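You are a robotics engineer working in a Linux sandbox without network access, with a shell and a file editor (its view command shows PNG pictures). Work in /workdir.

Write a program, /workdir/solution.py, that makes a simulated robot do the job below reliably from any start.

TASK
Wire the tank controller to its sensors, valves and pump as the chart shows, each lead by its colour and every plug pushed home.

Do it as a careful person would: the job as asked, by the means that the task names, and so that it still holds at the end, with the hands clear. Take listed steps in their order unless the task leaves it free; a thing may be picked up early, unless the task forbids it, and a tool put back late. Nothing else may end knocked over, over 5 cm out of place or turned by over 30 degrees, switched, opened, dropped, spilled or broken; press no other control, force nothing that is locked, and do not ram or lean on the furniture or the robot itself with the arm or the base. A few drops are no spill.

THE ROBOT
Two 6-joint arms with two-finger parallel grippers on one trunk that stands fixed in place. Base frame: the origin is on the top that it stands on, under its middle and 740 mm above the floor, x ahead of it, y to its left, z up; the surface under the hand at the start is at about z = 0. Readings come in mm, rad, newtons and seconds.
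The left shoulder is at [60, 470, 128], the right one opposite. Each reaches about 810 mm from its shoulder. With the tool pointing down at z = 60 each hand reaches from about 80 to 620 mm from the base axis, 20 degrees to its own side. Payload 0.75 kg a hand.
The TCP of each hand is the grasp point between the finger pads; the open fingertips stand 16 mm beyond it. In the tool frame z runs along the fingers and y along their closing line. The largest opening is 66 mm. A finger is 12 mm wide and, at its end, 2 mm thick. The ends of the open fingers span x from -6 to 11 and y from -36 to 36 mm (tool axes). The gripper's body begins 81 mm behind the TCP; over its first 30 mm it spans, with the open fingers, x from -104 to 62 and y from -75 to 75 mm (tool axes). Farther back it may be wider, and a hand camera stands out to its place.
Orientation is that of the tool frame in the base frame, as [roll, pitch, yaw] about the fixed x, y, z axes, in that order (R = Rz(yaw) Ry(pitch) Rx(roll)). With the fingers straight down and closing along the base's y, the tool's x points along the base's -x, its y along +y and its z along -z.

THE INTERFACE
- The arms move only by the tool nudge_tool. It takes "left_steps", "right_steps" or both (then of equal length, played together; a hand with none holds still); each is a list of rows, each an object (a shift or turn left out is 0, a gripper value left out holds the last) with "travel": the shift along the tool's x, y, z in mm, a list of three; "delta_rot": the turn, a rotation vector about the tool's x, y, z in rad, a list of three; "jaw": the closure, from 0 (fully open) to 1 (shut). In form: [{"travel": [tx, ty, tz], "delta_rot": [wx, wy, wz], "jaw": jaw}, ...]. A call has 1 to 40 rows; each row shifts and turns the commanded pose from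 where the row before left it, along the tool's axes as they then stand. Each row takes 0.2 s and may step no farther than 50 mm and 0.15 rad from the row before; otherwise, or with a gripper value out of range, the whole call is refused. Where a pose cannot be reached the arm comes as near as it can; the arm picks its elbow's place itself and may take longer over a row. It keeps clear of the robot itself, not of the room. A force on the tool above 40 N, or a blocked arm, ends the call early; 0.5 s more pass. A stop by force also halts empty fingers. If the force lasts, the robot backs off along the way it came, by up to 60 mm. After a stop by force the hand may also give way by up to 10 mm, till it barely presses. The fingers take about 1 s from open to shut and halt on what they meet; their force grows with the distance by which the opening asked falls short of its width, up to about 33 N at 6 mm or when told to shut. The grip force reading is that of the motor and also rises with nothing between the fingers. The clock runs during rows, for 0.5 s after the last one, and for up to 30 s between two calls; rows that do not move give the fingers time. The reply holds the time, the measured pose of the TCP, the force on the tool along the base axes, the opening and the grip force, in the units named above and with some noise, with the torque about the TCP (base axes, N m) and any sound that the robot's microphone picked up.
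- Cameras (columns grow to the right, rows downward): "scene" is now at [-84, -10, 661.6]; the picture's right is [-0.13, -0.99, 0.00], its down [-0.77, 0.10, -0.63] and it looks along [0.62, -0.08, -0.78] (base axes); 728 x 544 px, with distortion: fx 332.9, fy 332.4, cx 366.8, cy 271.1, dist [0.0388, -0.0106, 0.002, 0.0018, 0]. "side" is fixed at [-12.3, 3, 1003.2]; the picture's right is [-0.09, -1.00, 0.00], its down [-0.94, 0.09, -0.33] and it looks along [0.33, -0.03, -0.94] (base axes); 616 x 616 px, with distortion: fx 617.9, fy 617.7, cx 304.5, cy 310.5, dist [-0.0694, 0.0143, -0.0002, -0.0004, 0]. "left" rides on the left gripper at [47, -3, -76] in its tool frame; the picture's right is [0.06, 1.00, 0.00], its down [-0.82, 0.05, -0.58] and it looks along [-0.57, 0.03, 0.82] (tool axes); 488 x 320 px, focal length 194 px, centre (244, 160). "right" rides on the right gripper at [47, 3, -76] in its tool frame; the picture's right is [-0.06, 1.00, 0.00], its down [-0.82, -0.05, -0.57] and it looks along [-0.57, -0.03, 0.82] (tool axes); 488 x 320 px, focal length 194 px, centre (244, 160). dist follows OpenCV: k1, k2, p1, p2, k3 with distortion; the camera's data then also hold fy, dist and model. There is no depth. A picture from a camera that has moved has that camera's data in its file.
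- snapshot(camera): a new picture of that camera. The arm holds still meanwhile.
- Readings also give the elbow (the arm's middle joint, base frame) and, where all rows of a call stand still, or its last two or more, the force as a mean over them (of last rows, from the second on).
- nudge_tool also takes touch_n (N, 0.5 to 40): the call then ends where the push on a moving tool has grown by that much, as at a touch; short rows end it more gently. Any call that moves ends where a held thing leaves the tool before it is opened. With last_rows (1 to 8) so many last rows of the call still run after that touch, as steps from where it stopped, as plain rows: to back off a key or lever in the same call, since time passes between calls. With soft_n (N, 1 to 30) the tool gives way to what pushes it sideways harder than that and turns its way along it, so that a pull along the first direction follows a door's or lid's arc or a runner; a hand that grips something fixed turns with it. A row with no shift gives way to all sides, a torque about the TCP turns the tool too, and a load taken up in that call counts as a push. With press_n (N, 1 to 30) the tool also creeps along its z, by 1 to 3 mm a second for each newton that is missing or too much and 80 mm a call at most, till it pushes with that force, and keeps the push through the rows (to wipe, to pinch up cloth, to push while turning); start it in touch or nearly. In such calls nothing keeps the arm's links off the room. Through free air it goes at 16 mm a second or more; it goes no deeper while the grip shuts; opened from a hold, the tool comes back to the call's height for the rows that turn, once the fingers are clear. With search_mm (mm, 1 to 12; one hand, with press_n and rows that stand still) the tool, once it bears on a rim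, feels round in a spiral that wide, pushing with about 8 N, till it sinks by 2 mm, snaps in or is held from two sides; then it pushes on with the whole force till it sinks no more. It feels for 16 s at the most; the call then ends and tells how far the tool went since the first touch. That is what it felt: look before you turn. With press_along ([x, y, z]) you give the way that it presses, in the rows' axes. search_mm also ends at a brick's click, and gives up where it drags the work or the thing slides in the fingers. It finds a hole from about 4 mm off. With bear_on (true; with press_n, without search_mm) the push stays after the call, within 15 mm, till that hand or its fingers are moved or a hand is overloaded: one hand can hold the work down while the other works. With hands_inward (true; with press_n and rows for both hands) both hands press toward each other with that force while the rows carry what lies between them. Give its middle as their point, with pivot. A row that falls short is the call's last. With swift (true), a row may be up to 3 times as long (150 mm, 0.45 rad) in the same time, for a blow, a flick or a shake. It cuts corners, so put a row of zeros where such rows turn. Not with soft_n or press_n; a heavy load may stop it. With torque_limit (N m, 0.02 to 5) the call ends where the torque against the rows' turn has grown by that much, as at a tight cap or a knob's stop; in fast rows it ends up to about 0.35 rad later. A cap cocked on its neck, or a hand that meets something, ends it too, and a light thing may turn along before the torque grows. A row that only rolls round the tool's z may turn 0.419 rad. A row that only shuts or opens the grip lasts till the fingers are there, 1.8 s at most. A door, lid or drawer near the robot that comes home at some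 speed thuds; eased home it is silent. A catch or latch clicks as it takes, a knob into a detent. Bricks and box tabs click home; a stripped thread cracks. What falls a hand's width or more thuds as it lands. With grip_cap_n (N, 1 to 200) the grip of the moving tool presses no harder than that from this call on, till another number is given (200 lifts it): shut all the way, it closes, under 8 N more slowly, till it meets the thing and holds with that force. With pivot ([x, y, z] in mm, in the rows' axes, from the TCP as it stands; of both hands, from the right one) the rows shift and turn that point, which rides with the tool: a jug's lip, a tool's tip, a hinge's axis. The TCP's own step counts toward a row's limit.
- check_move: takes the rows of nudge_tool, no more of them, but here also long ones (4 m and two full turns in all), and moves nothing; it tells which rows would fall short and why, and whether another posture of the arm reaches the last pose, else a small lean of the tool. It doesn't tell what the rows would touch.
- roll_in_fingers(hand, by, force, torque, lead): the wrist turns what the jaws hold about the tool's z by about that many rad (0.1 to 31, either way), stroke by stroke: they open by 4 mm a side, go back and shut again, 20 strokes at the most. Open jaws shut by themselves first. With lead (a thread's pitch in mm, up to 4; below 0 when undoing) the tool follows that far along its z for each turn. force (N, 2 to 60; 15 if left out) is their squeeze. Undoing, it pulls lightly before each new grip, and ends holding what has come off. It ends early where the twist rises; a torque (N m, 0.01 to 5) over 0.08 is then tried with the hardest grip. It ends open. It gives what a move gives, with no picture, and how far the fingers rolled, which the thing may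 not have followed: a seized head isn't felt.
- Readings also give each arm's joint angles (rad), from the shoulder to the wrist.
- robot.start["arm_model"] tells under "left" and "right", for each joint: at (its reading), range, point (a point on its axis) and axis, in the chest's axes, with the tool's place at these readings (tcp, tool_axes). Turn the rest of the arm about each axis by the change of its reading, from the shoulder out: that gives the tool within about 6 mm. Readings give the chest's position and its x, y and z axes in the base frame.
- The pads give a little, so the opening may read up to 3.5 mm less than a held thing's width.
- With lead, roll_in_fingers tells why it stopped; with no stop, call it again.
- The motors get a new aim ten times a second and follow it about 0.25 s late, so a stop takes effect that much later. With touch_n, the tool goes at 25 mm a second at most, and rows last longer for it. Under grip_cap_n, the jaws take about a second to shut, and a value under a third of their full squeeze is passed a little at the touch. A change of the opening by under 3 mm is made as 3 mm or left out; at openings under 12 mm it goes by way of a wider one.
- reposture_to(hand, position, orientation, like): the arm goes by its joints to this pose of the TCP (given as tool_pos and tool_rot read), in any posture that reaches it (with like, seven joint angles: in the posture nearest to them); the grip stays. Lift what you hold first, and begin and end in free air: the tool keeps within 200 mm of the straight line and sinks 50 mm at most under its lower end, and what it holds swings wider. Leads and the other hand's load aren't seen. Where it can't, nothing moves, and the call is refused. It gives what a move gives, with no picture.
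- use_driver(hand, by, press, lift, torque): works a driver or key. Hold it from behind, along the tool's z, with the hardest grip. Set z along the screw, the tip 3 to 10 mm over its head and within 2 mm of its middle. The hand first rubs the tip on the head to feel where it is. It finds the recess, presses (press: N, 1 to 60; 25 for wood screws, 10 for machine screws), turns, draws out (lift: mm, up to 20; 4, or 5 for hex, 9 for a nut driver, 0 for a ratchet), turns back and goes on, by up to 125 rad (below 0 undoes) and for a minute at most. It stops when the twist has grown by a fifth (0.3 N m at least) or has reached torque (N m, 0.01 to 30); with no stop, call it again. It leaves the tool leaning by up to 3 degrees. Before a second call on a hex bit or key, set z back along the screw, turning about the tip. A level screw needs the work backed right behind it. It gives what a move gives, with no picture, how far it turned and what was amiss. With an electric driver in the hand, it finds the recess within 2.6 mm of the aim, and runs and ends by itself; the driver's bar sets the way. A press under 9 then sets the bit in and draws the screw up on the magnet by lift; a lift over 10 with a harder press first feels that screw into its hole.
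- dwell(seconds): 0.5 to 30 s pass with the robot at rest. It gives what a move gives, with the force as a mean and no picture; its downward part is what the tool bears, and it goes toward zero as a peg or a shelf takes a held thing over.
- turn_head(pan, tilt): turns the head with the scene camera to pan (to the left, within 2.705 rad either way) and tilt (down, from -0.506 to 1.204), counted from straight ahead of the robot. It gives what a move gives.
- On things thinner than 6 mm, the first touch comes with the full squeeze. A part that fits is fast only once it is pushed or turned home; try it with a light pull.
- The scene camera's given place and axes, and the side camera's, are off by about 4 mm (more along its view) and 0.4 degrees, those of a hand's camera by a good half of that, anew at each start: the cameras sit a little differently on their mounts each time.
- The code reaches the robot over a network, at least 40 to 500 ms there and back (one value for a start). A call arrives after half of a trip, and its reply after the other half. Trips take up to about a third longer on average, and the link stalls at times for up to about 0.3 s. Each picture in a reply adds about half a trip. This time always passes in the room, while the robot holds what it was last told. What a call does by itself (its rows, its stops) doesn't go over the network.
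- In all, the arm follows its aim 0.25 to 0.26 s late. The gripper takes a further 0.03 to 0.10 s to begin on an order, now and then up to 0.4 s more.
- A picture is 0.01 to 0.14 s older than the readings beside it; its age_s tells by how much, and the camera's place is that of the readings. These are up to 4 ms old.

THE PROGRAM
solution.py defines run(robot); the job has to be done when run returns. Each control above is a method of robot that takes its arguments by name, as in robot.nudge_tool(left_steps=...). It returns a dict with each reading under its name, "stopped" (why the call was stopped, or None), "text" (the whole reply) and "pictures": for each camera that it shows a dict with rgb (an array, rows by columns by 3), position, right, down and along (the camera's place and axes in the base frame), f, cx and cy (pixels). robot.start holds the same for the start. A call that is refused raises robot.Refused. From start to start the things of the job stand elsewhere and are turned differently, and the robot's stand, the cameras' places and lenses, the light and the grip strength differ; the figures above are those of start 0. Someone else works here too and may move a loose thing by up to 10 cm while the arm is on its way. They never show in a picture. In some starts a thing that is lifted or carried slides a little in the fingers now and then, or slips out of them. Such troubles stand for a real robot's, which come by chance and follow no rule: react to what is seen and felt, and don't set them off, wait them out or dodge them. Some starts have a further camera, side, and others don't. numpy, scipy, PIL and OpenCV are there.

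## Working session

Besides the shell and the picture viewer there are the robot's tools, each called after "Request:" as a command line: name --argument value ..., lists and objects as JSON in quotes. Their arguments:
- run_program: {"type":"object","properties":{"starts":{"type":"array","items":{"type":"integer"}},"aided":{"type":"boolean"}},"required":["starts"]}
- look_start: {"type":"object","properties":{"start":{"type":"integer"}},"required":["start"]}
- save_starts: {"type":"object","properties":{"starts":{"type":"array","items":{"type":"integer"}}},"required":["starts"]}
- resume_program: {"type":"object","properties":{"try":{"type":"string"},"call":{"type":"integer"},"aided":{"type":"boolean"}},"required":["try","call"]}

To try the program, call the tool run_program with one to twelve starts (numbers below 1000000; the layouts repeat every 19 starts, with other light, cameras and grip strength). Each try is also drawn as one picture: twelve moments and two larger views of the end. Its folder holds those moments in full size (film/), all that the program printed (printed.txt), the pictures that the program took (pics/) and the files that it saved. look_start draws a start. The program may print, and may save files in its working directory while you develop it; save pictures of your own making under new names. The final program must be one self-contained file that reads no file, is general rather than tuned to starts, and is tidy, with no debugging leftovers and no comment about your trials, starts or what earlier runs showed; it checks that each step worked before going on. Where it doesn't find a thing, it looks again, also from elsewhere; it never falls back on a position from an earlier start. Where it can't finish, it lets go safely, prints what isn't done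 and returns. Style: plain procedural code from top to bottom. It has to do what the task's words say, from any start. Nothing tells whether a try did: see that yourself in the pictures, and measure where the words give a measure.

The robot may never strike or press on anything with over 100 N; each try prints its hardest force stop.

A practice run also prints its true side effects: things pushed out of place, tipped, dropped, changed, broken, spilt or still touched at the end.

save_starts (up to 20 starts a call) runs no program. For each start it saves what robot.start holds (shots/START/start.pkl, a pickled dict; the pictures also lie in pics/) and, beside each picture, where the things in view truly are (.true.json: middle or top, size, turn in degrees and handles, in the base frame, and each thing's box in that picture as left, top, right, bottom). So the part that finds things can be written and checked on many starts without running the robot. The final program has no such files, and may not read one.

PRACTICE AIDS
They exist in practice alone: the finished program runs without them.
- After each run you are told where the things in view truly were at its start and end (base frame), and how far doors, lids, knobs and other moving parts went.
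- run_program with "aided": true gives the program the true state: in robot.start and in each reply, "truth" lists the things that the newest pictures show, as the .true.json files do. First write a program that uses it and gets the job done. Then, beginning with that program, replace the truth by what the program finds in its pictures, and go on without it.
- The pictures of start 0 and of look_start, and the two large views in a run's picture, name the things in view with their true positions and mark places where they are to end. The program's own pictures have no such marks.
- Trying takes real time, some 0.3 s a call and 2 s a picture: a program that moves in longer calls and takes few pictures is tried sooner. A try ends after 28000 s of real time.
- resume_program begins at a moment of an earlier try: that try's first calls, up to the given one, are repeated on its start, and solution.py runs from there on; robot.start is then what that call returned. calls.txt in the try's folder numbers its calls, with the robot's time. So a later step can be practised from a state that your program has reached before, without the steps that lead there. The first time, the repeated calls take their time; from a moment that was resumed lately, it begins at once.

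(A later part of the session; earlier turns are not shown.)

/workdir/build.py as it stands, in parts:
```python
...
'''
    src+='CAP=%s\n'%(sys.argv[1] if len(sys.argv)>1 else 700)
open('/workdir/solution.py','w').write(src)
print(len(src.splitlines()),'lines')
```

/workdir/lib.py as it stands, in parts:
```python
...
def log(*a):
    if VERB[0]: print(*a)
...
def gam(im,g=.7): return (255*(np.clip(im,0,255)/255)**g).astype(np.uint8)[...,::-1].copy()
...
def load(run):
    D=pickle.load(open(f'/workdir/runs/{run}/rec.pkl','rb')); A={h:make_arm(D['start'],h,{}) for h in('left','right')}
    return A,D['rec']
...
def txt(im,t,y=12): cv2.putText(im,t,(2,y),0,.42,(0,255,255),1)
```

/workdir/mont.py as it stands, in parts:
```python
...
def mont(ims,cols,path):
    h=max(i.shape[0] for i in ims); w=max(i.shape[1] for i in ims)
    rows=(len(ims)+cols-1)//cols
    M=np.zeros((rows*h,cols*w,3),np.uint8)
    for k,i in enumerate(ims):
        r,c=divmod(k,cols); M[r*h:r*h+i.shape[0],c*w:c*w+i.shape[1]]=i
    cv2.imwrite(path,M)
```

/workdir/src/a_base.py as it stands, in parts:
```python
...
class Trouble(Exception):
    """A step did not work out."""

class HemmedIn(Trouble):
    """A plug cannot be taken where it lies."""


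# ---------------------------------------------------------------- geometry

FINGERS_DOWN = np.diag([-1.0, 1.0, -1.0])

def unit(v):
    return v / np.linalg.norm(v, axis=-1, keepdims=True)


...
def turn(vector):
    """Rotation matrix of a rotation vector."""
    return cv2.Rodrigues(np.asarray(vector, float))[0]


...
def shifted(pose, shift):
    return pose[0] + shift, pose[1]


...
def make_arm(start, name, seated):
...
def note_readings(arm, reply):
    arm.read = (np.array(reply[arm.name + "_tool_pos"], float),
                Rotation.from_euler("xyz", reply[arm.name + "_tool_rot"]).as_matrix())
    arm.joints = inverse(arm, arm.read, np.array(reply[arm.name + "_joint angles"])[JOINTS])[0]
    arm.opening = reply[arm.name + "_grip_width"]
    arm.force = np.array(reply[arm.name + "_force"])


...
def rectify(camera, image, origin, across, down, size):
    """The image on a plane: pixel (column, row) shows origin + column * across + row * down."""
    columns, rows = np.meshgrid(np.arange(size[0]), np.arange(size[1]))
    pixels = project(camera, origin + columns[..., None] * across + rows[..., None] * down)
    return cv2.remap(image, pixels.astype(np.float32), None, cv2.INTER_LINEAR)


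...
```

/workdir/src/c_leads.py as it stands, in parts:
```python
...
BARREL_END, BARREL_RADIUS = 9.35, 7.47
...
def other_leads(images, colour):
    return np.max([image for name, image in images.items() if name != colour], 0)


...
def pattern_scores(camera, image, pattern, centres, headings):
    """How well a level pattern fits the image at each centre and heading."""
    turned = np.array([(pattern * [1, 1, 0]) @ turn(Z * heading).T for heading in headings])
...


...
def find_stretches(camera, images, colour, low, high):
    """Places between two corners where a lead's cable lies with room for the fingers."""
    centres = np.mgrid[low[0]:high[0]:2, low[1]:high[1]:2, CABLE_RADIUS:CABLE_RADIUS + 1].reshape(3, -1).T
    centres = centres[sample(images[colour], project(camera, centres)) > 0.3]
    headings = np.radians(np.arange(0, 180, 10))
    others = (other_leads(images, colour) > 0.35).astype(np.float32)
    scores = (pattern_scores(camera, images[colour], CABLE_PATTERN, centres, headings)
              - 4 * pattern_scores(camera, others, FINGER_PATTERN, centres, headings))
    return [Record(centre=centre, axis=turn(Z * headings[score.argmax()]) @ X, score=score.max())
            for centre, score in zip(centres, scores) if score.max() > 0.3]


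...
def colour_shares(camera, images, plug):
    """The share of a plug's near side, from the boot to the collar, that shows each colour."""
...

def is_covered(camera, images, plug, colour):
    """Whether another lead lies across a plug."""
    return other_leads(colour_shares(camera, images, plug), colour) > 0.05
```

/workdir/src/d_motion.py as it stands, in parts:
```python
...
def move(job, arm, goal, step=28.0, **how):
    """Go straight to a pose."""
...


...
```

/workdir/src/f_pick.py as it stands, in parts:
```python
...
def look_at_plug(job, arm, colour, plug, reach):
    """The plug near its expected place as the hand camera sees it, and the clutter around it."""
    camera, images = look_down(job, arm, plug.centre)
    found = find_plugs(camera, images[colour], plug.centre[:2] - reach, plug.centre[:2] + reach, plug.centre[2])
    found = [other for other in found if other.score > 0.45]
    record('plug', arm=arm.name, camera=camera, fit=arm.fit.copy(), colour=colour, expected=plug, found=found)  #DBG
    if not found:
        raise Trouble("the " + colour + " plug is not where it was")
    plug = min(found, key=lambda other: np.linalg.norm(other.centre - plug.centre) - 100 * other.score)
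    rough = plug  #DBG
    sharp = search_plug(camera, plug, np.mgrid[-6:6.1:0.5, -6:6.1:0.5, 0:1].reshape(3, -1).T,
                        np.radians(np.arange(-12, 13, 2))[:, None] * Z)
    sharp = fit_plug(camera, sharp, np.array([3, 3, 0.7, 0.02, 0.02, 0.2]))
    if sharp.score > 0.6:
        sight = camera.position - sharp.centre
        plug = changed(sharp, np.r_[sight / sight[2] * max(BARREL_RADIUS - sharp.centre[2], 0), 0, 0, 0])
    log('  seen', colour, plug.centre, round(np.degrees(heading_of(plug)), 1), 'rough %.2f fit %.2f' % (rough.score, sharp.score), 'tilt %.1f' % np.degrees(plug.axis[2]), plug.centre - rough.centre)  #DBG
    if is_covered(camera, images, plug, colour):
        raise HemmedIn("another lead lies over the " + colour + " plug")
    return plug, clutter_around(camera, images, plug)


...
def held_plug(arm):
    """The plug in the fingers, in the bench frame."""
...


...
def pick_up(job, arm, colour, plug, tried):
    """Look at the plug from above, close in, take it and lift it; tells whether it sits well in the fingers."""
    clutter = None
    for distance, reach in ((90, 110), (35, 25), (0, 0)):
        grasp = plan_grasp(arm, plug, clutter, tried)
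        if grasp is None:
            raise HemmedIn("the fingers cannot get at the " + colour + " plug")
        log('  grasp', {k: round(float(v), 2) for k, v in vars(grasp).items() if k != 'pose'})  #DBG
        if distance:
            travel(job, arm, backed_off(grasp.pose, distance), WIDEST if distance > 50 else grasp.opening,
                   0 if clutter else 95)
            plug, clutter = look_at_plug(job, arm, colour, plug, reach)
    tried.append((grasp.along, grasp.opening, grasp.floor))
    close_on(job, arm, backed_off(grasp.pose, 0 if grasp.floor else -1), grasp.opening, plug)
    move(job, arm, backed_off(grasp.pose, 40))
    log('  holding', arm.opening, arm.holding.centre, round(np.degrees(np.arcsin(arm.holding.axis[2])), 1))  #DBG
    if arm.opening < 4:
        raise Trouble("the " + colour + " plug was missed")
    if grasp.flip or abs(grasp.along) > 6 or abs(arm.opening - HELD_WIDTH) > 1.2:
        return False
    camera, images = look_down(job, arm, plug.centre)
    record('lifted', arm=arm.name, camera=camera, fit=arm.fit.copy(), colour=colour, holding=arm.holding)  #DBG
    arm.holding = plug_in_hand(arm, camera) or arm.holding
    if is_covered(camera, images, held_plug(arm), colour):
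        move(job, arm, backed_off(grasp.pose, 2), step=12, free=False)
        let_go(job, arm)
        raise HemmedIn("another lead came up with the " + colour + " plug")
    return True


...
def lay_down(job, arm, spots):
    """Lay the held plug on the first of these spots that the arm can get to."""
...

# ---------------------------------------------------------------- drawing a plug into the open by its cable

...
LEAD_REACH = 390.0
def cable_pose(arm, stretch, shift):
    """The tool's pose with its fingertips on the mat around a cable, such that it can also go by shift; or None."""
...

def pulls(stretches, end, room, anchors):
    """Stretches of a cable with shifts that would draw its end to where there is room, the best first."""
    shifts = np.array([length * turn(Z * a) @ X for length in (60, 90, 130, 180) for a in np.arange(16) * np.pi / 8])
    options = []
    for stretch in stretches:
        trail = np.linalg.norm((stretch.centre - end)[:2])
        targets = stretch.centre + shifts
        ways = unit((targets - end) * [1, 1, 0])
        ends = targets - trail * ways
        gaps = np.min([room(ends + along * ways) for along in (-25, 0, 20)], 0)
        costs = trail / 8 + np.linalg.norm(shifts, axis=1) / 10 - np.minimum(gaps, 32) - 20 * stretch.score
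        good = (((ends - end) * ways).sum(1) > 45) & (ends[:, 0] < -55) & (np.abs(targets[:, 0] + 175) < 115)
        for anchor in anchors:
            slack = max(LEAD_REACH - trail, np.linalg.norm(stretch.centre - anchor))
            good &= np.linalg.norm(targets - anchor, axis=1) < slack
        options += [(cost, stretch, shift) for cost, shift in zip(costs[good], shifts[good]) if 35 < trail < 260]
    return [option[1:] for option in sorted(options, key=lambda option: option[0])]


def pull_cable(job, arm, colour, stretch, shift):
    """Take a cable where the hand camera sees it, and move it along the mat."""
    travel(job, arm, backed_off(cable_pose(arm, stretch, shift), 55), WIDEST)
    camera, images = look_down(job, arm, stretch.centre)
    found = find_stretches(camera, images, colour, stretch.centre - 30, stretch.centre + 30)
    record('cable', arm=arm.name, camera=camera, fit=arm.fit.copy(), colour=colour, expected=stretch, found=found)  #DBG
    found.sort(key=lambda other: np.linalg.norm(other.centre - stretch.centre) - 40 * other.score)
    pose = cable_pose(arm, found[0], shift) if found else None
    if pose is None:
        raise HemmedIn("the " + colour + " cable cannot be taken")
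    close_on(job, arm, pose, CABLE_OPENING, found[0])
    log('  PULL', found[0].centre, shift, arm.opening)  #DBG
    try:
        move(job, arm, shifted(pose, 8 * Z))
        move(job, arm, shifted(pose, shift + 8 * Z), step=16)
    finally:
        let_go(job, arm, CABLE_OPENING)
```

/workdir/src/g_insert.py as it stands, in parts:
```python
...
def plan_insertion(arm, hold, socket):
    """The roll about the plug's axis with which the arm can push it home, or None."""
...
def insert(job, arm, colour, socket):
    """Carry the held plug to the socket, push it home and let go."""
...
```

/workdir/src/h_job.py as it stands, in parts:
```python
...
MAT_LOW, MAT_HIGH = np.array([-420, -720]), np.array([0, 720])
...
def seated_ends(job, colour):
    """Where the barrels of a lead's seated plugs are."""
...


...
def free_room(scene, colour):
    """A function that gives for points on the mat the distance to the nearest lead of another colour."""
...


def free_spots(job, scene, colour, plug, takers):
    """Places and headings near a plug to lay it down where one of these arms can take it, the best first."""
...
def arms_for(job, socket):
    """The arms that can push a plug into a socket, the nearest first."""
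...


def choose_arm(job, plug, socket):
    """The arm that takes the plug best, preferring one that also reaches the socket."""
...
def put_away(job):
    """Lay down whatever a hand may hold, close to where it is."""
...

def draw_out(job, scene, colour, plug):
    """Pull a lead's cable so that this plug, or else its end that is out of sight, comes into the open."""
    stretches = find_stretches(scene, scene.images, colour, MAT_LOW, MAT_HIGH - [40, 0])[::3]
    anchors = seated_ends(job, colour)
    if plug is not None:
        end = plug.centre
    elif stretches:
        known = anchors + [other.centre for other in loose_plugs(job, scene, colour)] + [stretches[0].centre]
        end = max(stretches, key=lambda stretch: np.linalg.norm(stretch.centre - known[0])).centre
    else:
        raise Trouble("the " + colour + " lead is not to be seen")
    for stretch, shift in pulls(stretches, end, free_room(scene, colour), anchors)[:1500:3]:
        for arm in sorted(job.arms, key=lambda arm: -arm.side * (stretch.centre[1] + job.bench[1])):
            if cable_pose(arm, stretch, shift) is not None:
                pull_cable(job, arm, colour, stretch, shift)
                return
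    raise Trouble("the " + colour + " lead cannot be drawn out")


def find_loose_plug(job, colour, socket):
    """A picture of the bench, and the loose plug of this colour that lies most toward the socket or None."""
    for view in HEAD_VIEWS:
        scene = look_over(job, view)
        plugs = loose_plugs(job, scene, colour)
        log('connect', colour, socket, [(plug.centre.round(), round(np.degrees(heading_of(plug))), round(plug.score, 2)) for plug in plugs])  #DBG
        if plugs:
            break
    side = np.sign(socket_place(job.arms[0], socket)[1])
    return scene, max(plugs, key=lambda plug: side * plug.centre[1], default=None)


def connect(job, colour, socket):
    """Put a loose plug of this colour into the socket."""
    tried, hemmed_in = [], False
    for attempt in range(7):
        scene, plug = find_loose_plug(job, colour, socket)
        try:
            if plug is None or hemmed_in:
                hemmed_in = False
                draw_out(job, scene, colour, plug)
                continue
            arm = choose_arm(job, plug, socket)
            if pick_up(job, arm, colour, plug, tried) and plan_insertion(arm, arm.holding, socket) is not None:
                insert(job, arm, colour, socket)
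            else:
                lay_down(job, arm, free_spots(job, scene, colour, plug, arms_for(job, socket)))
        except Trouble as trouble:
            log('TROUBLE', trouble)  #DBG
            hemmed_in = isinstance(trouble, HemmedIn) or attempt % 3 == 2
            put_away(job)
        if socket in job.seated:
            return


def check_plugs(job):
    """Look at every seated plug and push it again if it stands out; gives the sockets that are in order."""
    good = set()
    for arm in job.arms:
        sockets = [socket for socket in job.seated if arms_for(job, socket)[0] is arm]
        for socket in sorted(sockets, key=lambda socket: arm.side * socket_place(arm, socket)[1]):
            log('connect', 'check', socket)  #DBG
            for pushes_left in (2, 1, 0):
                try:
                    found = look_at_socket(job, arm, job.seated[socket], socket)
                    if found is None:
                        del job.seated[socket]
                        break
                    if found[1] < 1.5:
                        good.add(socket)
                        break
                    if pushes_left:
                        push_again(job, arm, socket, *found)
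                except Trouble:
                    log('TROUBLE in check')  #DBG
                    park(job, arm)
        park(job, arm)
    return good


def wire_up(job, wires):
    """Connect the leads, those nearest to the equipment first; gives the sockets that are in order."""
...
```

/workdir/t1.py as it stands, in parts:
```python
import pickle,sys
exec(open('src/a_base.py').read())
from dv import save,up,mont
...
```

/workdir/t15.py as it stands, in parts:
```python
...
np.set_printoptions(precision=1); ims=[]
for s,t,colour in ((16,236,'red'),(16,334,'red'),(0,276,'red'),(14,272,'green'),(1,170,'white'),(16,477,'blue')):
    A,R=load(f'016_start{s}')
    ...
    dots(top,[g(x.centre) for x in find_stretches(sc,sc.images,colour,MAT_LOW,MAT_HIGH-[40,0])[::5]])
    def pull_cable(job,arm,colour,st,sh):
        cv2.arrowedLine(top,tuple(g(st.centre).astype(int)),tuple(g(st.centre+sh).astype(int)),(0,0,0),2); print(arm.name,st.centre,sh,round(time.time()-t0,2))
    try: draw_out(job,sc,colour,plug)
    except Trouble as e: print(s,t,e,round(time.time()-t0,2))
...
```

View /workdir/v/a.png

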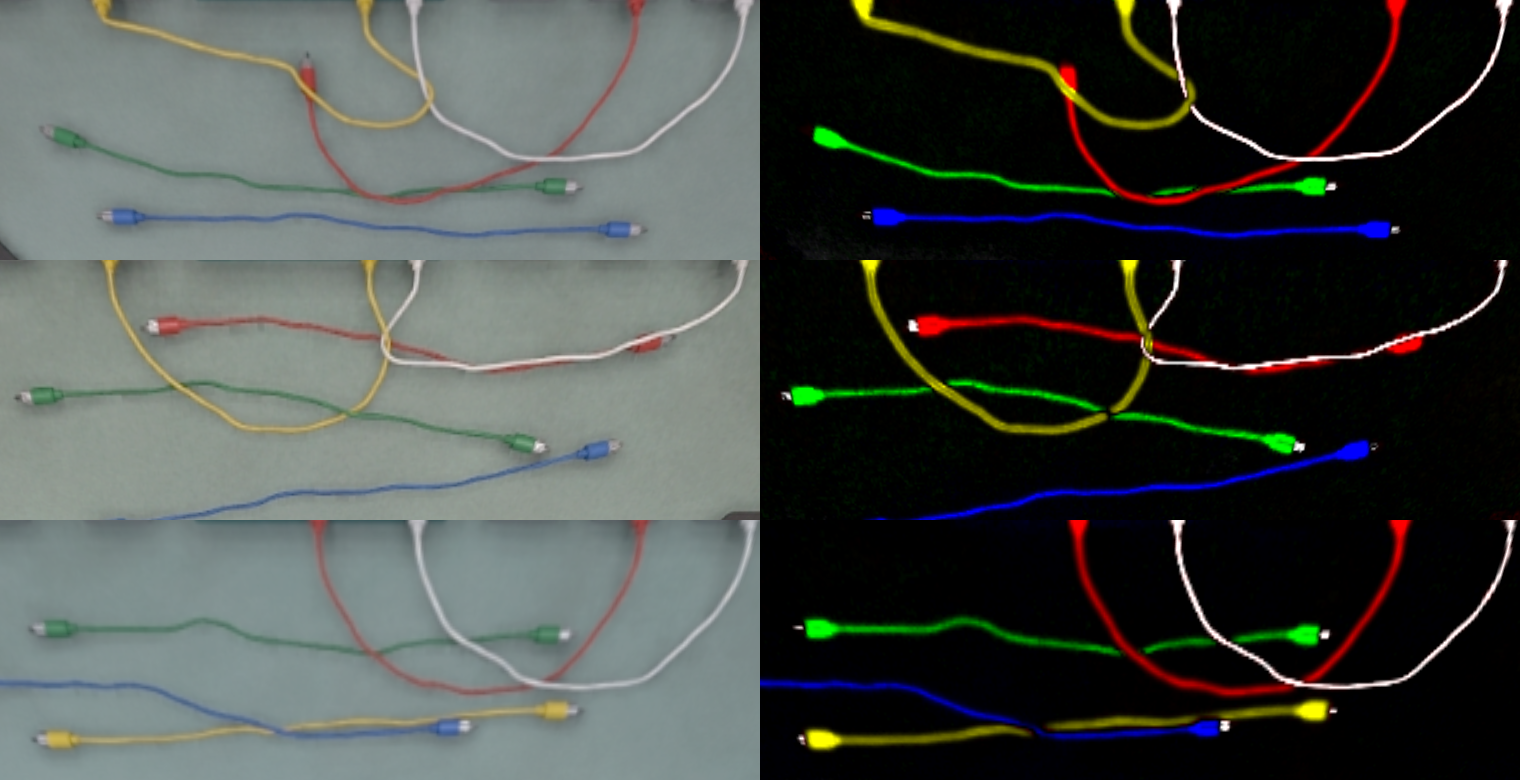

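```bash
cd /workdir; python3 - <<'E'
import re
def sub(f,a,b):
    s=open(f).read(); assert s.count(a)==1,(f,a,s.count(a)); open(f,'w').write(s.replace(a,b))
sub('src/a_base.py','''class HemmedIn(Trouble):
    """A plug cannot be taken where it lies."""
''','''class HemmedIn(Trouble):
    """A plug cannot be taken where it lies; cover is the colour of a lead that lies over it."""

    def __init__(self, text, cover=None):
        super().__init__(text)
        self.cover = cover
''')
sub('src/c_leads.py','- 4 * pattern_scores(camera, others','- 9 * pattern_scores(camera, others')
sub('src/c_leads.py','''def is_covered(camera, images, plug, colour):
    """Whether another lead lies across a plug."""
    return other_leads(colour_shares(camera, images, plug), colour) > 0.05
''','''def cover_of(camera, images, plug, colour):
    """The colour of another lead that lies across a plug, or None."""
    shares = {**colour_shares(camera, images, plug), colour: 0}
    return max(shares, key=shares.get) if max(shares.values()) > 0.05 else None
''')
sub('src/f_pick.py','''    if is_covered(camera, images, plug, colour):
        raise HemmedIn("another lead lies over the " + colour + " plug")
''','''    cover = cover_of(camera, images, plug, colour)
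    if cover:
        raise HemmedIn("the " + cover + " lead lies over the " + colour + " plug", cover)
''')
sub('src/f_pick.py','''    if is_covered(camera, images, held_plug(arm), colour):
''','''    cover = cover_of(camera, images, held_plug(arm), colour)
    if cover:
''')
sub('src/f_pick.py','''raise HemmedIn("another lead came up with the " + colour + " plug")''','''raise HemmedIn("the " + cover + " lead came up with the " + colour + " plug", cover)''')
s=open('src/f_pick.py').read()
a=s.index('def pulls(');b=s.index('def pull_cable(')
s=s[:a]+'''def shifts_of(lengths):
    return np.array([length * turn(Z * a) @ X for length in lengths for a in np.arange(16) * np.pi / 8])


def pulls(stretches, end, room, anchors):
    """Ways to draw the end of a cable to where there is room: cost, stretch to take and shift."""
    shifts = shifts_of((60, 90, 130, 180))
    for stretch in stretches:
        trail = np.linalg.norm((stretch.centre - end)[:2])
        targets = stretch.centre + shifts
        ways = unit((targets - end) * [1, 1, 0])
        ends = targets - trail * ways
        gaps = np.min([room(ends + along * ways) for along in (-25, 0, 20)], 0)
        costs = trail / 8 + np.linalg.norm(shifts, axis=1) / 10 - np.minimum(gaps, 32) - 20 * stretch.score
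        good = (((ends - end) * ways).sum(1) > 45) & (ends[:, 0] < -55) & (np.abs(targets[:, 0] + 175) < 115)
        for anchor in anchors:
            slack = max(LEAD_REACH - trail, np.linalg.norm(stretch.centre - anchor))
            good &= np.linalg.norm(targets - anchor, axis=1) < slack
        yield from ((cost, stretch, shift) for cost, shift in zip(costs[good], shifts[good]) if trail > 35)


def shoves(stretches, plug, anchors):
    """Ways to move a cable sideways off a plug without tugging at its seated ends: cost, stretch to take and shift."""
    shifts = shifts_of((35, 50, 70))
    for stretch in stretches:
        trail = np.linalg.norm((stretch.centre - plug.centre)[:2])
        targets = stretch.centre + shifts
        gaps = np.abs(np.cross(stretch.axis, shifts)[:, 2]) * (1 - trail / 160) - BARREL_RADIUS
        costs = trail / 8 + np.linalg.norm(shifts, axis=1) / 10 - np.minimum(gaps, 26) - 20 * stretch.score
        good = (gaps > 10) & (np.linalg.norm(targets - plug.centre, axis=1) > max(trail, 50) - 10) & (targets[:, 0] < -25)
        for anchor in anchors:
            good &= np.linalg.norm(targets - anchor, axis=1) < 1.1 * np.linalg.norm(stretch.centre - anchor) + 6
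        yield from ((cost, stretch, shift) for cost, shift in zip(costs[good], shifts[good]) if trail > 35)


'''+s[b:]
s=s.replace('''        move(job, arm, shifted(pose, 8 * Z))
        move(job, arm, shifted(pose, shift + 8 * Z), step=16)
''','''        move(job, arm, shifted(pose, 10 * Z))
        move(job, arm, shifted(pose, shift + 6 * Z), step=16)
''')
s=s.replace('raise HemmedIn("the " + colour + " cable cannot be taken")','raise Trouble("the " + colour + " cable cannot be taken")')
s=s.replace("drawing a plug into the open by its cable","freeing a plug that is hemmed in")
open('src/f_pick.py','w').write(s)

s=open('src/h_job.py').read()
a=s.index('def draw_out(');b=s.index('def find_loose_plug(')
s=s[:a]+'''def free_plug(job, scene, colour, plug, cover, taken):
    """Bring this plug, or else the lead's end that is out of sight, into the open.

    Either its own cable is pulled or the one that covers it, and not again at a place already taken.
    """
    def stretches_of(name):
        return find_stretches(scene, scene.images, name, MAT_LOW, MAT_HIGH - [40, 0])[::3]

    own, anchors = stretches_of(colour), seated_ends(job, colour)
    if plug is None and not own:
        raise Trouble("the " + colour + " lead is not to be seen")
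    end = plug or max(own, key=lambda stretch: np.linalg.norm(stretch.centre - (anchors + [own[0].centre])[0]))
    options = [(colour, *option) for option in pulls(own, end.centre, free_room(scene, colour), anchors)]
    if cover:
        options += [(cover, *option) for option in shoves(stretches_of(cover), end, seated_ends(job, cover))]
    options.sort(key=lambda option: option[1] + 25 * sum(np.linalg.norm(option[2].centre - place) < 35 for place in taken))
    for name, _, stretch, shift in options[:1500:3]:
        for arm in sorted(job.arms, key=lambda arm: -arm.side * (stretch.centre[1] + job.bench[1])):
            if cable_pose(arm, stretch, shift) is not None:
                log('  FREE', name, arm.name, stretch.centre, shift, round(_, 1))  #DBG
                taken.append(stretch.centre)
                pull_cable(job, arm, name, stretch, shift)
                return
    raise Trouble("the " + colour + " plug cannot be freed")


'''+s[b:]
a=s.index('def connect(');b=s.index('def check_plugs(')
s=s[:a]+'''def connect(job, colour, socket):
    """Put a loose plug of this colour into the socket."""
    tried, taken, hindrance = [], [], None
    for attempt in range(9):
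        scene, plug = find_loose_plug(job, colour, socket)
        try:
            if plug is None or hindrance:
                cover, hindrance = getattr(hindrance, "cover", None), None
                free_plug(job, scene, colour, plug, cover, taken)
                continue
            arm = choose_arm(job, plug, socket)
            if pick_up(job, arm, colour, plug, tried) and plan_insertion(arm, arm.holding, socket) is not None:
                insert(job, arm, colour, socket)
            else:
                lay_down(job, arm, free_spots(job, scene, colour, plug, arms_for(job, socket)))
        except Trouble as trouble:
            log('TROUBLE', trouble)  #DBG
            hindrance = trouble if isinstance(trouble, HemmedIn) or attempt % 3 == 2 else None
            put_away(job)
        if socket in job.seated:
            return


'''+s[b:]
open('src/h_job.py','w').write(s)

sub('t15.py','''try: draw_out(job,sc,colour,plug)''','''try: free_plug(job,sc,colour,plug,cov,[])''')
sub('t15.py','''for s,t,colour in ((16,236,'red'),(16,334,'red'),(0,276,'red'),(14,272,'green'),(1,170,'white'),(16,477,'blue')):''','''for s,t,colour,cov in ((16,236,'red','yellow'),(16,334,'red','yellow'),(0,276,'red','white'),(14,272,'green',None),(1,170,'white','green'),(16,477,'blue',None)):''')
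E
python3 t15.py; grep -n snapshot runs/016_start16/calls.txt | awk 'NR>28 && NR<60' | cut -c1-100; grep connect runs/016_start16/log.txt runs/016_start0/log.txt | cut -c1-100
```

```text
  FREE yellow left [-108.    86.     2.5] [ 32.3 -13.4   0. ] -18.8
left [-108.    86.     2.5] [ 32.3 -13.4   0. ] 2.85
  FREE yellow left [-114.   -22.     2.5] [ 35.4 -35.4   0. ] -23.2
left [-114.   -22.     2.5] [ 35.4 -35.4   0. ] 1.02
  FREE white right [ -92.  -286.     2.5] [35.4 35.4  0. ] -30.7
right [ -92.  -286.     2.5] [35.4 35.4  0. ] 0.62
  FREE green right [-116.  -180.     2.5] [23.  55.4  0. ] -16.7
right [-116.  -180.     2.5] [23.  55.4  0. ] 0.58
  FREE green right [ -80.  -196.     2.5] [19.1 46.2  0. ] -26.0
right [ -80.  -196.     2.5] [19.1 46.2  0. ] 0.63
  FREE blue left [-218.   -38.     2.5] [23.  55.4  0. ] -36.7
left [-218.   -38.     2.5] [23.  55.4  0. ] 0.37
73:73 99.6 s snapshot
80:80 110.6 s snapshot
83:83 113.2 s snapshot
88:88 118.4 s snapshot
93:93 126.8 s snapshot
94:94 127.2 s snapshot
96:96 131.5 s snapshot
98:98 133.2 s snapshot
105:105 144.5 s snapshot
108:108 147.1 s snapshot
113:113 152.3 s snapshot
118:118 158.7 s snapshot
120:120 164.0 s snapshot
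122:122 165.6 s snapshot
136:136 181.9 s snapshot
142:142 187.1 s snapshot
147:147 192.3 s snapshot
152:152 200.5 s snapshot
153:153 200.8 s snapshot
155:155 205.7 s snapshot
157:157 207.4 s snapshot
164:164 218.6 s snapshot
171:171 224.5 s snapshot
176:176 229.7 s snapshot
181:181 236.7 s snapshot
183:183 241.2 s snapshot
185:185 242.8 s snapshot
192:192 253.5 s snapshot
202:202 264.3 s snapshot
206:206 268.6 s snapshot
208:208 270.1 s snapshot
runs/016_start16/log.txt:  59.9 connect yellow 6 [(array([-155., -350.,    7.]), -84, np.float64(0.8
runs/016_start16/log.txt:  92.1 connect yellow 3 [(array([-156., -216.,    7.]), -84, np.float64(0.8
runs/016_start16/log.txt: 126.7 connect white 9 [(array([ -74., -226.,    7.]), -87, np.float64(0.93
runs/016_start16/log.txt: 158.6 connect white 4 [(array([-87.,  12.,   7.]), 72, np.float64(0.9))]
runs/016_start16/log.txt: 200.4 connect red 8 [(array([ -88., -328.,    7.]), -90, np.float64(0.87))
runs/016_start16/log.txt: 236.6 connect red 2 [(array([-108.,  126.,    7.]), 87, np.float64(0.54))]
runs/016_start16/log.txt: 334.4 connect red 2 [(array([-80.,  11.,   7.]), 3, np.float64(0.65))]
runs/016_start16/log.txt: 371.2 connect green 7 [(array([-188., -232.,    7.]), -90, np.float64(0.94
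runs/016_start16/log.txt: 406.0 connect green 0 [(array([-150.,  210.,    7.]), 81, np.float64(0.92)
runs/016_start16/log.txt: 445.4 connect blue 5 [(array([-231., -295.,    7.]), -93, np.float64(0.95)
runs/016_start16/log.txt: 477.0 connect blue 1 [(array([-225.,  -72.,    7.]), -99, np.float64(0.84)
runs/016_start16/log.txt: 552.5 connect blue 1 [(array([-94.,  42.,   7.]), -21, np.float64(0.9))]
runs/016_start16/log.txt:    connect(job, wire.colour, socket)
runs/016_start16/log.txt:  File "solution.py", line 1280, in connect
runs/016_start0/log.txt:  67.1 connect white 9 [(array([-41., 300.,   7.]), 84, np.float64(0.89)), (
runs/016_start0/log.txt: 110.9 connect white 4 [(array([-50.,  21.,   7.]), 72, np.float64(0.82))]
runs/016_start0/log.txt: 169.6 connect yellow 6 [(array([-161.,  156.,    7.]), 99, np.float64(0.81)
runs/016_start0/log.txt: 215.2 connect yellow 3 [(array([ -81., -216.,    7.]), -69, np.float64(0.81
runs/016_start0/log.txt: 276.9 connect red 8 [(array([-68., 149.,   7.]), 93, np.float64(0.83)), (ar
runs/016_start0/log.txt: 318.5 connect red 2 [(array([-78., 108.,   7.]), 72, np.float64(0.84))]
runs/016_start0/log.txt: 365.6 connect green 7 [(array([-137.,  274.,    7.]), 93, np.float64(0.9)),
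runs/016_start0/log.txt: 409.8 connect green 0 [(array([-143.,  211.,    7.]), 84, np.float64(0.91))
runs/016_start0/log.txt: 457.0 connect blue 5 [(array([-193., -273.,    7.]), -78, np.float64(0.93))
runs/016_start0/log.txt: 502.6 connect blue 1 [(array([-211.,  -76.,    7.]), -96, np.float64(0.85))
```

View /workdir/v/a.png

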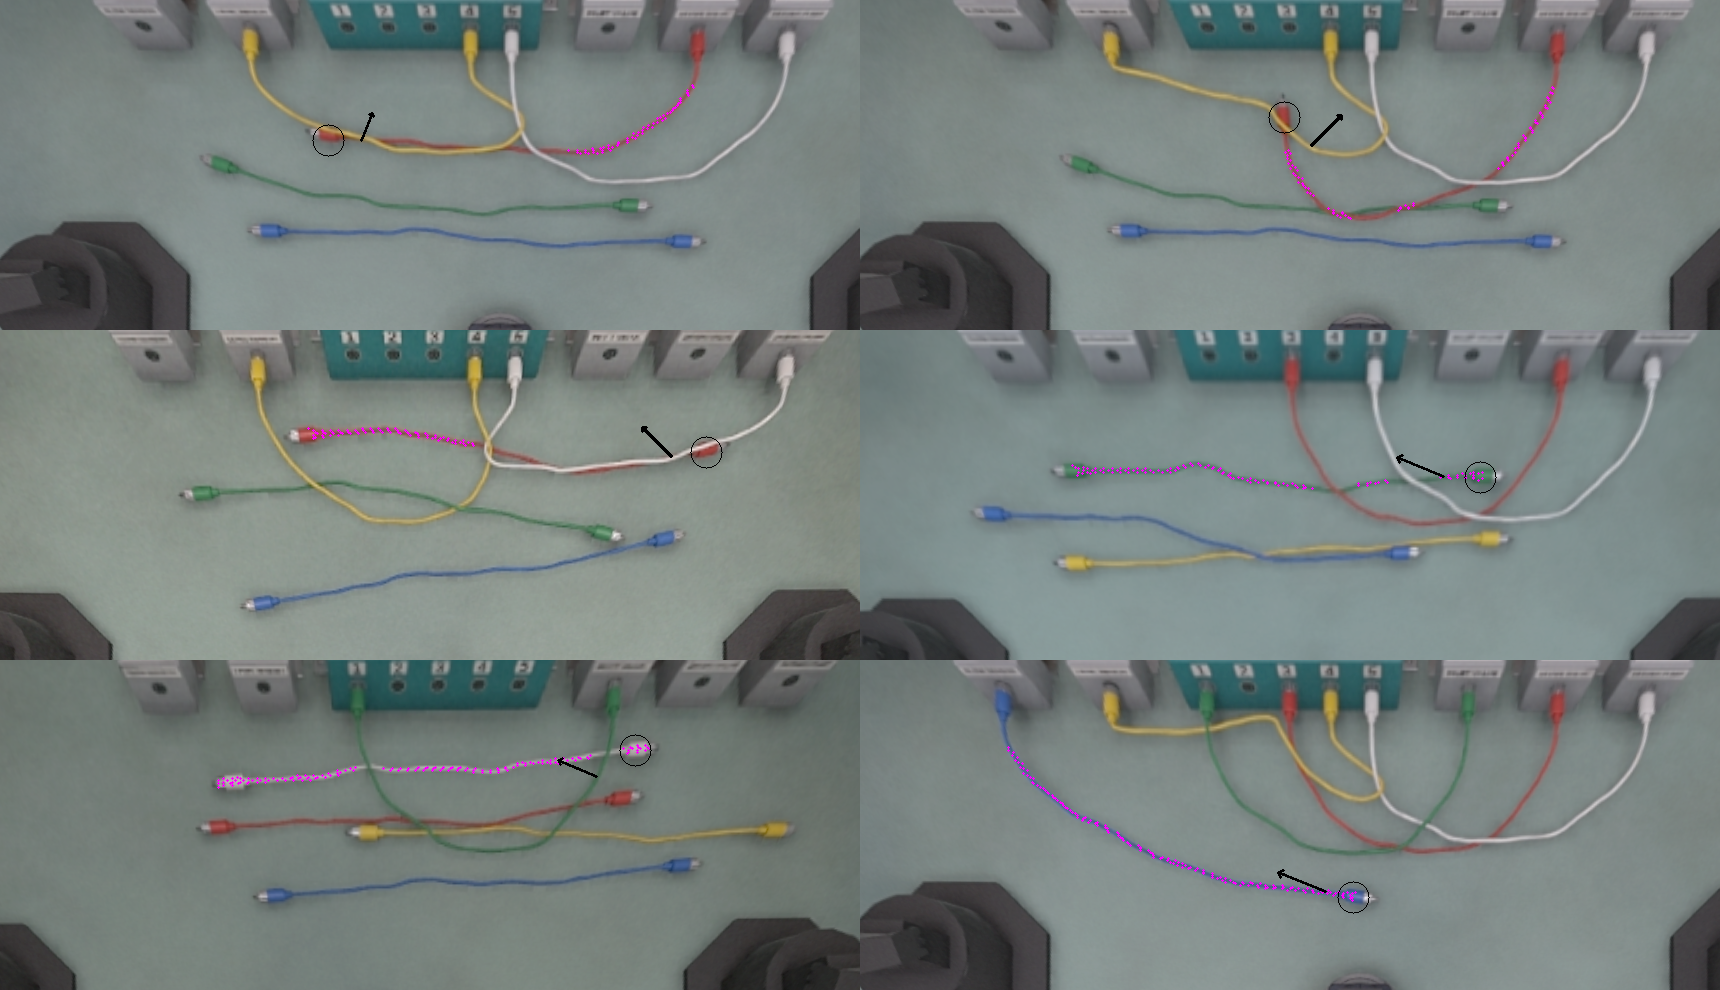

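```bash
cd /workdir; cat > ed.py <<'E'
def sub(f,a,b):
    f='/workdir/'+f; s=open(f).read(); assert s.count(a)==1,(f,a,s.count(a)); open(f,'w').write(s.replace(a,b))
def between(f,a,b,new):
    f='/workdir/'+f; s=open(f).read(); i=s.index(a); j=s.index(b,i) if b else len(s); open(f,'w').write(s[:i]+new+s[j:])
E
python3 - <<'E'
from ed import *
sub('src/f_pick.py','''        costs = trail / 8 + np.linalg.norm(shifts, axis=1) / 10 - np.minimum(gaps, 26) - 20 * stretch.score
''','''        costs = trail / 8 + np.linalg.norm(shifts, axis=1) / 10 - np.minimum(gaps, 32) - 20 * stretch.score + 5
        over_own_cable = unit(plug.centre - stretch.centre) @ plug.axis > 0.93
        costs += 22 * over_own_cable
''')
s=open('build.py').read()
s=s.replace("""    src+='CAP=%s\\n'%(sys.argv[1] if len(sys.argv)>1 else 700)
""","""    src+='CAP=%s\\n'%(sys.argv[1] if len(sys.argv)>1 else 700)
    if len(sys.argv)>2:
        import pickle,base64,zlib
        exec(open('/workdir/lib.py').read().replace('for f in','for f in'))
        D=pickle.load(open('/workdir/runs/%s/rec.pkl'%sys.argv[2],'rb')); T=float(sys.argv[3]); R=D['rec']
        sc=[r for r in R if r['kind']=='scene' and r['t']<T+1][-1]
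        st={k:v for k,v in D['start'].items() if k not in('truth','text')}
        st['pictures']={h:{**st['pictures'][h],'rgb':np.zeros((2,2,3))} for h in('left','right')}
        blob=dict(start=st,fits={r['arm']:r['fit'] for r in R if r['kind']=='fit'},seated=sc['seated'],bench=sc['bench'])
        src+='BLOB=%r\\n'%base64.b64encode(pickle.dumps(blob,2))
        src+='''
def real_run(robot):
    import base64
    B=pickle.loads(base64.b64decode(BLOB)); seated=B['seated']
    job=Record(robot=robot,arms=[make_arm(B['start'],n,seated) for n in('left','right')],bench=B['bench'],head=None,names={},seated=seated)
    for a in job.arms: a.fit=B['fits'][a.name]; note_readings(a,robot.dwell(seconds=.5))
    wires=[Record(colour=c,port=p,device=d) for p,(c,d) in enumerate((('green',7),('blue',5),('red',8),('yellow',6),('white',9)))]
    %s
'''%(sys.argv[4] if len(sys.argv)>4 else 'print(wire_up(job,wires))')
""")
open('build.py','w').write(s)
E
python3 t15.py | grep FREE; python3 build.py 420 016_start16 236.6 "connect(job,'red',2); look_over(job); check_plugs(job)"; head -3 runs/016_start16/calls.txt; grep -n "27[5-7]\.[0-9] s" runs/016_start0/calls.txt
```

```text
  FREE yellow left [-82.  162.    2.5] [ 13.4 -32.3   0. ] -8.5
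  FREE yellow left [-116.   -18.     2.5] [ 35.4 -35.4   0. ] -21.3
  FREE white right [ -90.  -288.     2.5] [35.4 35.4  0. ] 0.8
  FREE green right [-116.  -180.     2.5] [23.  55.4  0. ] -16.7
  FREE green right [ -82.  -196.     2.5] [26.8 64.7  0. ] -25.6
  FREE blue left [-218.   -38.     2.5] [23.  55.4  0. ] -36.7
1657 lines
1 1.5 s reposture_to
2 3.8 s reposture_to
3 5.0 s turn_head
176:176 275.8 s nudge_tool
177:177 276.9 s reposture_to
178:178 277.2 s snapshot
```

Request:
resume_program --try "016_start16" --call 181 --aided true

```text
start 16: the program ran to its end; ended at 366 s after 83 calls; force stops 0; side effects: none; picture: runs/017_start16/film.png
truly, at the start (base frame, mm): blue lead middle [148.0, 28.0, 3.0]; blue plug middle [153.0, 275.0, 7.0], turned 172.0 degrees; blue plug middle [142.0, -219.0, 7.0], turned 172.0 degrees; yellow lead middle [236.0, -32.0, 4.0]; yellow plug middle [331.0, 190.0, 7.0], turned -36.0 degrees; yellow plug middle [218.0, -272.0, 7.0], turned -175.0 degrees; green lead middle [209.0, 88.0, 3.0]; green plug middle [233.0, 334.0, 7.0], turned 173.0 degrees; green plug middle [185.0, -157.0, 7.0], turned 169.0 degrees; red lead middle [274.0, -3.0, 3.0]; red plug middle [271.0, 244.0, 7.0], turned 158.0 degrees; red plug middle [285.0, -250.0, 7.0], turned 169.0 degrees; white lead middle [293.0, 99.0, 3.0]; white plug middle [285.0, 346.0, 7.0], turned 172.0 degrees; white plug middle [297.0, -148.0, 7.0], turned 165.0 degrees; wiring chart middle [582.0, 61.0, 187.0], turned -91.0 degrees
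truly, at the end (base frame, mm): blue lead middle [148.0, 28.0, 3.0]; blue plug middle [153.0, 275.0, 7.0], turned 179.0 degrees; blue plug middle [142.0, -219.0, 7.0], turned 179.0 degrees; yellow lead middle [274.0, 101.0, 26.0]; yellow plug middle [355.0, 279.0, 40.0], turned -85.0 degrees; yellow plug middle [355.0, 33.0, 40.0], turned -87.0 degrees; green lead middle [190.0, 90.0, 3.0]; green plug middle [231.0, 332.0, 8.0], turned -19.0 degrees; green plug middle [182.0, -156.0, 8.0], turned 178.0 degrees; red lead middle [255.0, -87.0, 19.0]; red plug middle [356.0, 80.0, 40.0], turned -105.0 degrees; red plug middle [355.0, -220.0, 40.0], turned 66.0 degrees; white lead middle [257.0, -153.0, 19.0]; white plug middle [355.0, -12.0, 40.0], turned -91.0 degrees; white plug middle [356.0, -320.0, 40.0], turned 138.0 degrees; rail stops carton middle [540.0, -586.0, 23.0], turned -87.0 degrees
```

```bash
cd /workdir; cut -c1-190 runs/017_start16/log.txt | grep -v settle
```

```text
 241.5 connect red 2 [(array([-108.,  126.,    7.]), 87, np.float64(0.53))]
 241.5   grasp {'lean': 0.26, 'roll': 0.0, 'along': 0.0, 'opening': 28.0, 'floor': 0.0, 'flip': 0.0, 'cost': 0.0}
 246.1   seen red [-102.   120.8    7.5] 81.4 rough 0.66 fit 0.75 tilt 0.7 [-0.  -1.7  0. ]
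 246.1 TROUBLE the yellow lead lies over the red plug
 252.0 connect red 2 [(array([-108.,  126.,    7.]), 87, np.float64(0.55))]
 252.0   FREE yellow left [-82.  162.    2.5] [ 13.4 -32.3   0. ] -8.6
 260.5   down [ 0.1 -2.1  4.7]
 261.7   PULL [-88.  162.    2.5] [ 13.4 -32.3   0. ] 0.0
 270.9 connect red 2 [(array([-106.,  126.,    7.]), 81, np.float64(0.76))]
 270.9   grasp {'lean': 0.26, 'roll': 0.0, 'along': 0.0, 'opening': 28.0, 'floor': 0.0, 'flip': 0.0, 'cost': 0.0}
 275.2   seen red [-103.1  121.1    7.5] 82.4 rough 0.54 fit 0.71 tilt 0.8 [ 0.4 -1.4  0. ]
 275.2 TROUBLE the yellow lead lies over the red plug
 280.6 connect red 2 [(array([-106.,  126.,    7.]), 81, np.float64(0.76))]
 280.6   FREE red left [-108.    30.     2.5] [  -0. -130.    0.] -1.6
 289.0   down [ 0.3 -0.7  3.6]
 290.2   PULL [-108.    30.     2.5] [  -0. -130.    0.] 2.2
 301.8 connect red 2 [(array([-87.,  40.,   7.]), 75, np.float64(0.88))]
 301.8   grasp {'lean': 0.26, 'roll': 0.0, 'along': 0.0, 'opening': 28.0, 'floor': 0.0, 'flip': 0.0, 'cost': 0.0}
 306.1   seen red [-85.4  38.6   7.5] 76.8 rough 1.00 fit 0.79 tilt 3.3 [-0.4 -1.4  0. ]
 306.1   grasp {'lean': 0.26, 'roll': 0.0, 'along': 0.0, 'opening': 28.0, 'floor': 0.0, 'flip': 0.0, 'cost': 0.0}
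 307.8   seen red [-85.4  38.8   7.5] 76.6 rough 1.00 fit 0.78 tilt 0.4 [ 0.  -2.3  0. ]
 307.8   grasp {'lean': 0.26, 'roll': 0.0, 'along': 0.0, 'opening': 28.0, 'floor': 0.0, 'flip': 0.0, 'cost': 0.0}
 310.7   down [-0.7 -0.5  3.2]
 313.1   holding 13.3 [ 2.7 -0.  12.3] 14.4
 313.1   in hand [ 0.3 -0.8 13.9] lean 14.1 yaw -0.4 score 0.60 0.85 tip [-26.1  -1.   20.6]
 318.8   in hand [ 0.3 -0.7 13.8] lean 13.6 yaw -0.2 score 0.74 0.87 tip [-26.1  -0.8  20.2]
 318.8   socket [0.4 0.2 0.1] 42 1.0
 324.4     entry [ 0.7 -0.3  0.3] F [-5.1  7.2  1. ] w 13.7 
 325.5     10N [ 4.3 -0.   0.5] F [-11.9   3.9  -1.4] w 13.7 
 327.5    TEXT ['heard: snap']
 327.5     push 18 [8.4 0.  0.5] F [-4.7 -1.8  0.5] w 13.3 SNAP
 329.5     push 18 [8.4 0.1 0.5] F [-5.7  0.1  3.6] w 13.3 SNAP
 338.0 connect check 3
 343.3   socket [0. 0. 0.] 35 1.0
 343.3   check yellow 3 [ 0.9 -0.8  0.1] 0.88 0.78
 343.3 connect check 2
 345.2   socket [-0.2 -0.1  0.1] 35 1.0
 345.2   check red 2 [ 1.4 -0.2  0. ] 0.88 0.83
 345.2 connect check 6
 348.0   socket [ 0.1  0.2 -0.2] 17 1.0
 348.0   check yellow 6 [ 0.5 -1.3  0. ] 0.82 0.77
 352.3 connect check 4
 357.3   socket [ 0.4  0.1 -0.5] 35 1.0
 357.3   check white 4 [ 0.9 -0.   0.1] 0.85 0.65
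 357.3 connect check 8
 360.1   socket [ 0.   0.3 -0.2] 17 1.0
 360.1   check red 8 [ 1.2 -0.1 -0. ] 0.9 0.81
 360.1 connect check 9
 362.3   socket [-0.6  2.3  0.1] 24 1.0
 362.3   check white 9 [ 1.2 -0.3  0.1] 0.84 0.67
```

```bash
cd /workdir; cat >> lib.py <<'E'
def topview(sc,y0=520,n=860,k=1.2,x0=60,m=300):
    top=gam(rectify(sc,sc.rgb,np.array([x0,y0,2.5]),-k*Y,-k*X,(n,m))); return top,(lambda p:np.array([(y0-p[1])/k,(x0-p[0])/k]))
def recs(run): return pickle.load(open(f'/workdir/runs/{run}/rec.pkl','rb'))['rec']
E
cat > show.py <<'E'
exec(open('lib.py').read())
# show.py RUN t0 t1 kinds [cols]
R=recs(sys.argv[1]); t0,t1=map(float,sys.argv[2:4]); kinds=sys.argv[4].split(','); ims=[]
for r in R:
    if r['kind'] in kinds and t0<=r['t']<=t1 and 'camera' in r:
        c=r['camera']
        im=topview(c,520,800,1.3,60,280)[0] if r['kind']=='scene' else gam(c.rgb)
        if r['kind']=='scene' and len(kinds)>1: im=cv2.resize(topview(c,450,488,1.9,100,220)[0],None,fx=1,fy=1); im=cv2.copyMakeBorder(im,0,100,0,0,0)
        txt(im,'%s %.0f %s %s'%(r['kind'],r['t'],r.get('colour',''),r.get('socket',''))); ims.append(im)
mont(ims,int(sys.argv[5]) if len(sys.argv)>5 else 2 if kinds==['scene'] else 3,'v/a.png'); print(len(ims))
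E
python3 show.py 017_start16 245 340 scene,cable,plug 4
```

```text
11
```

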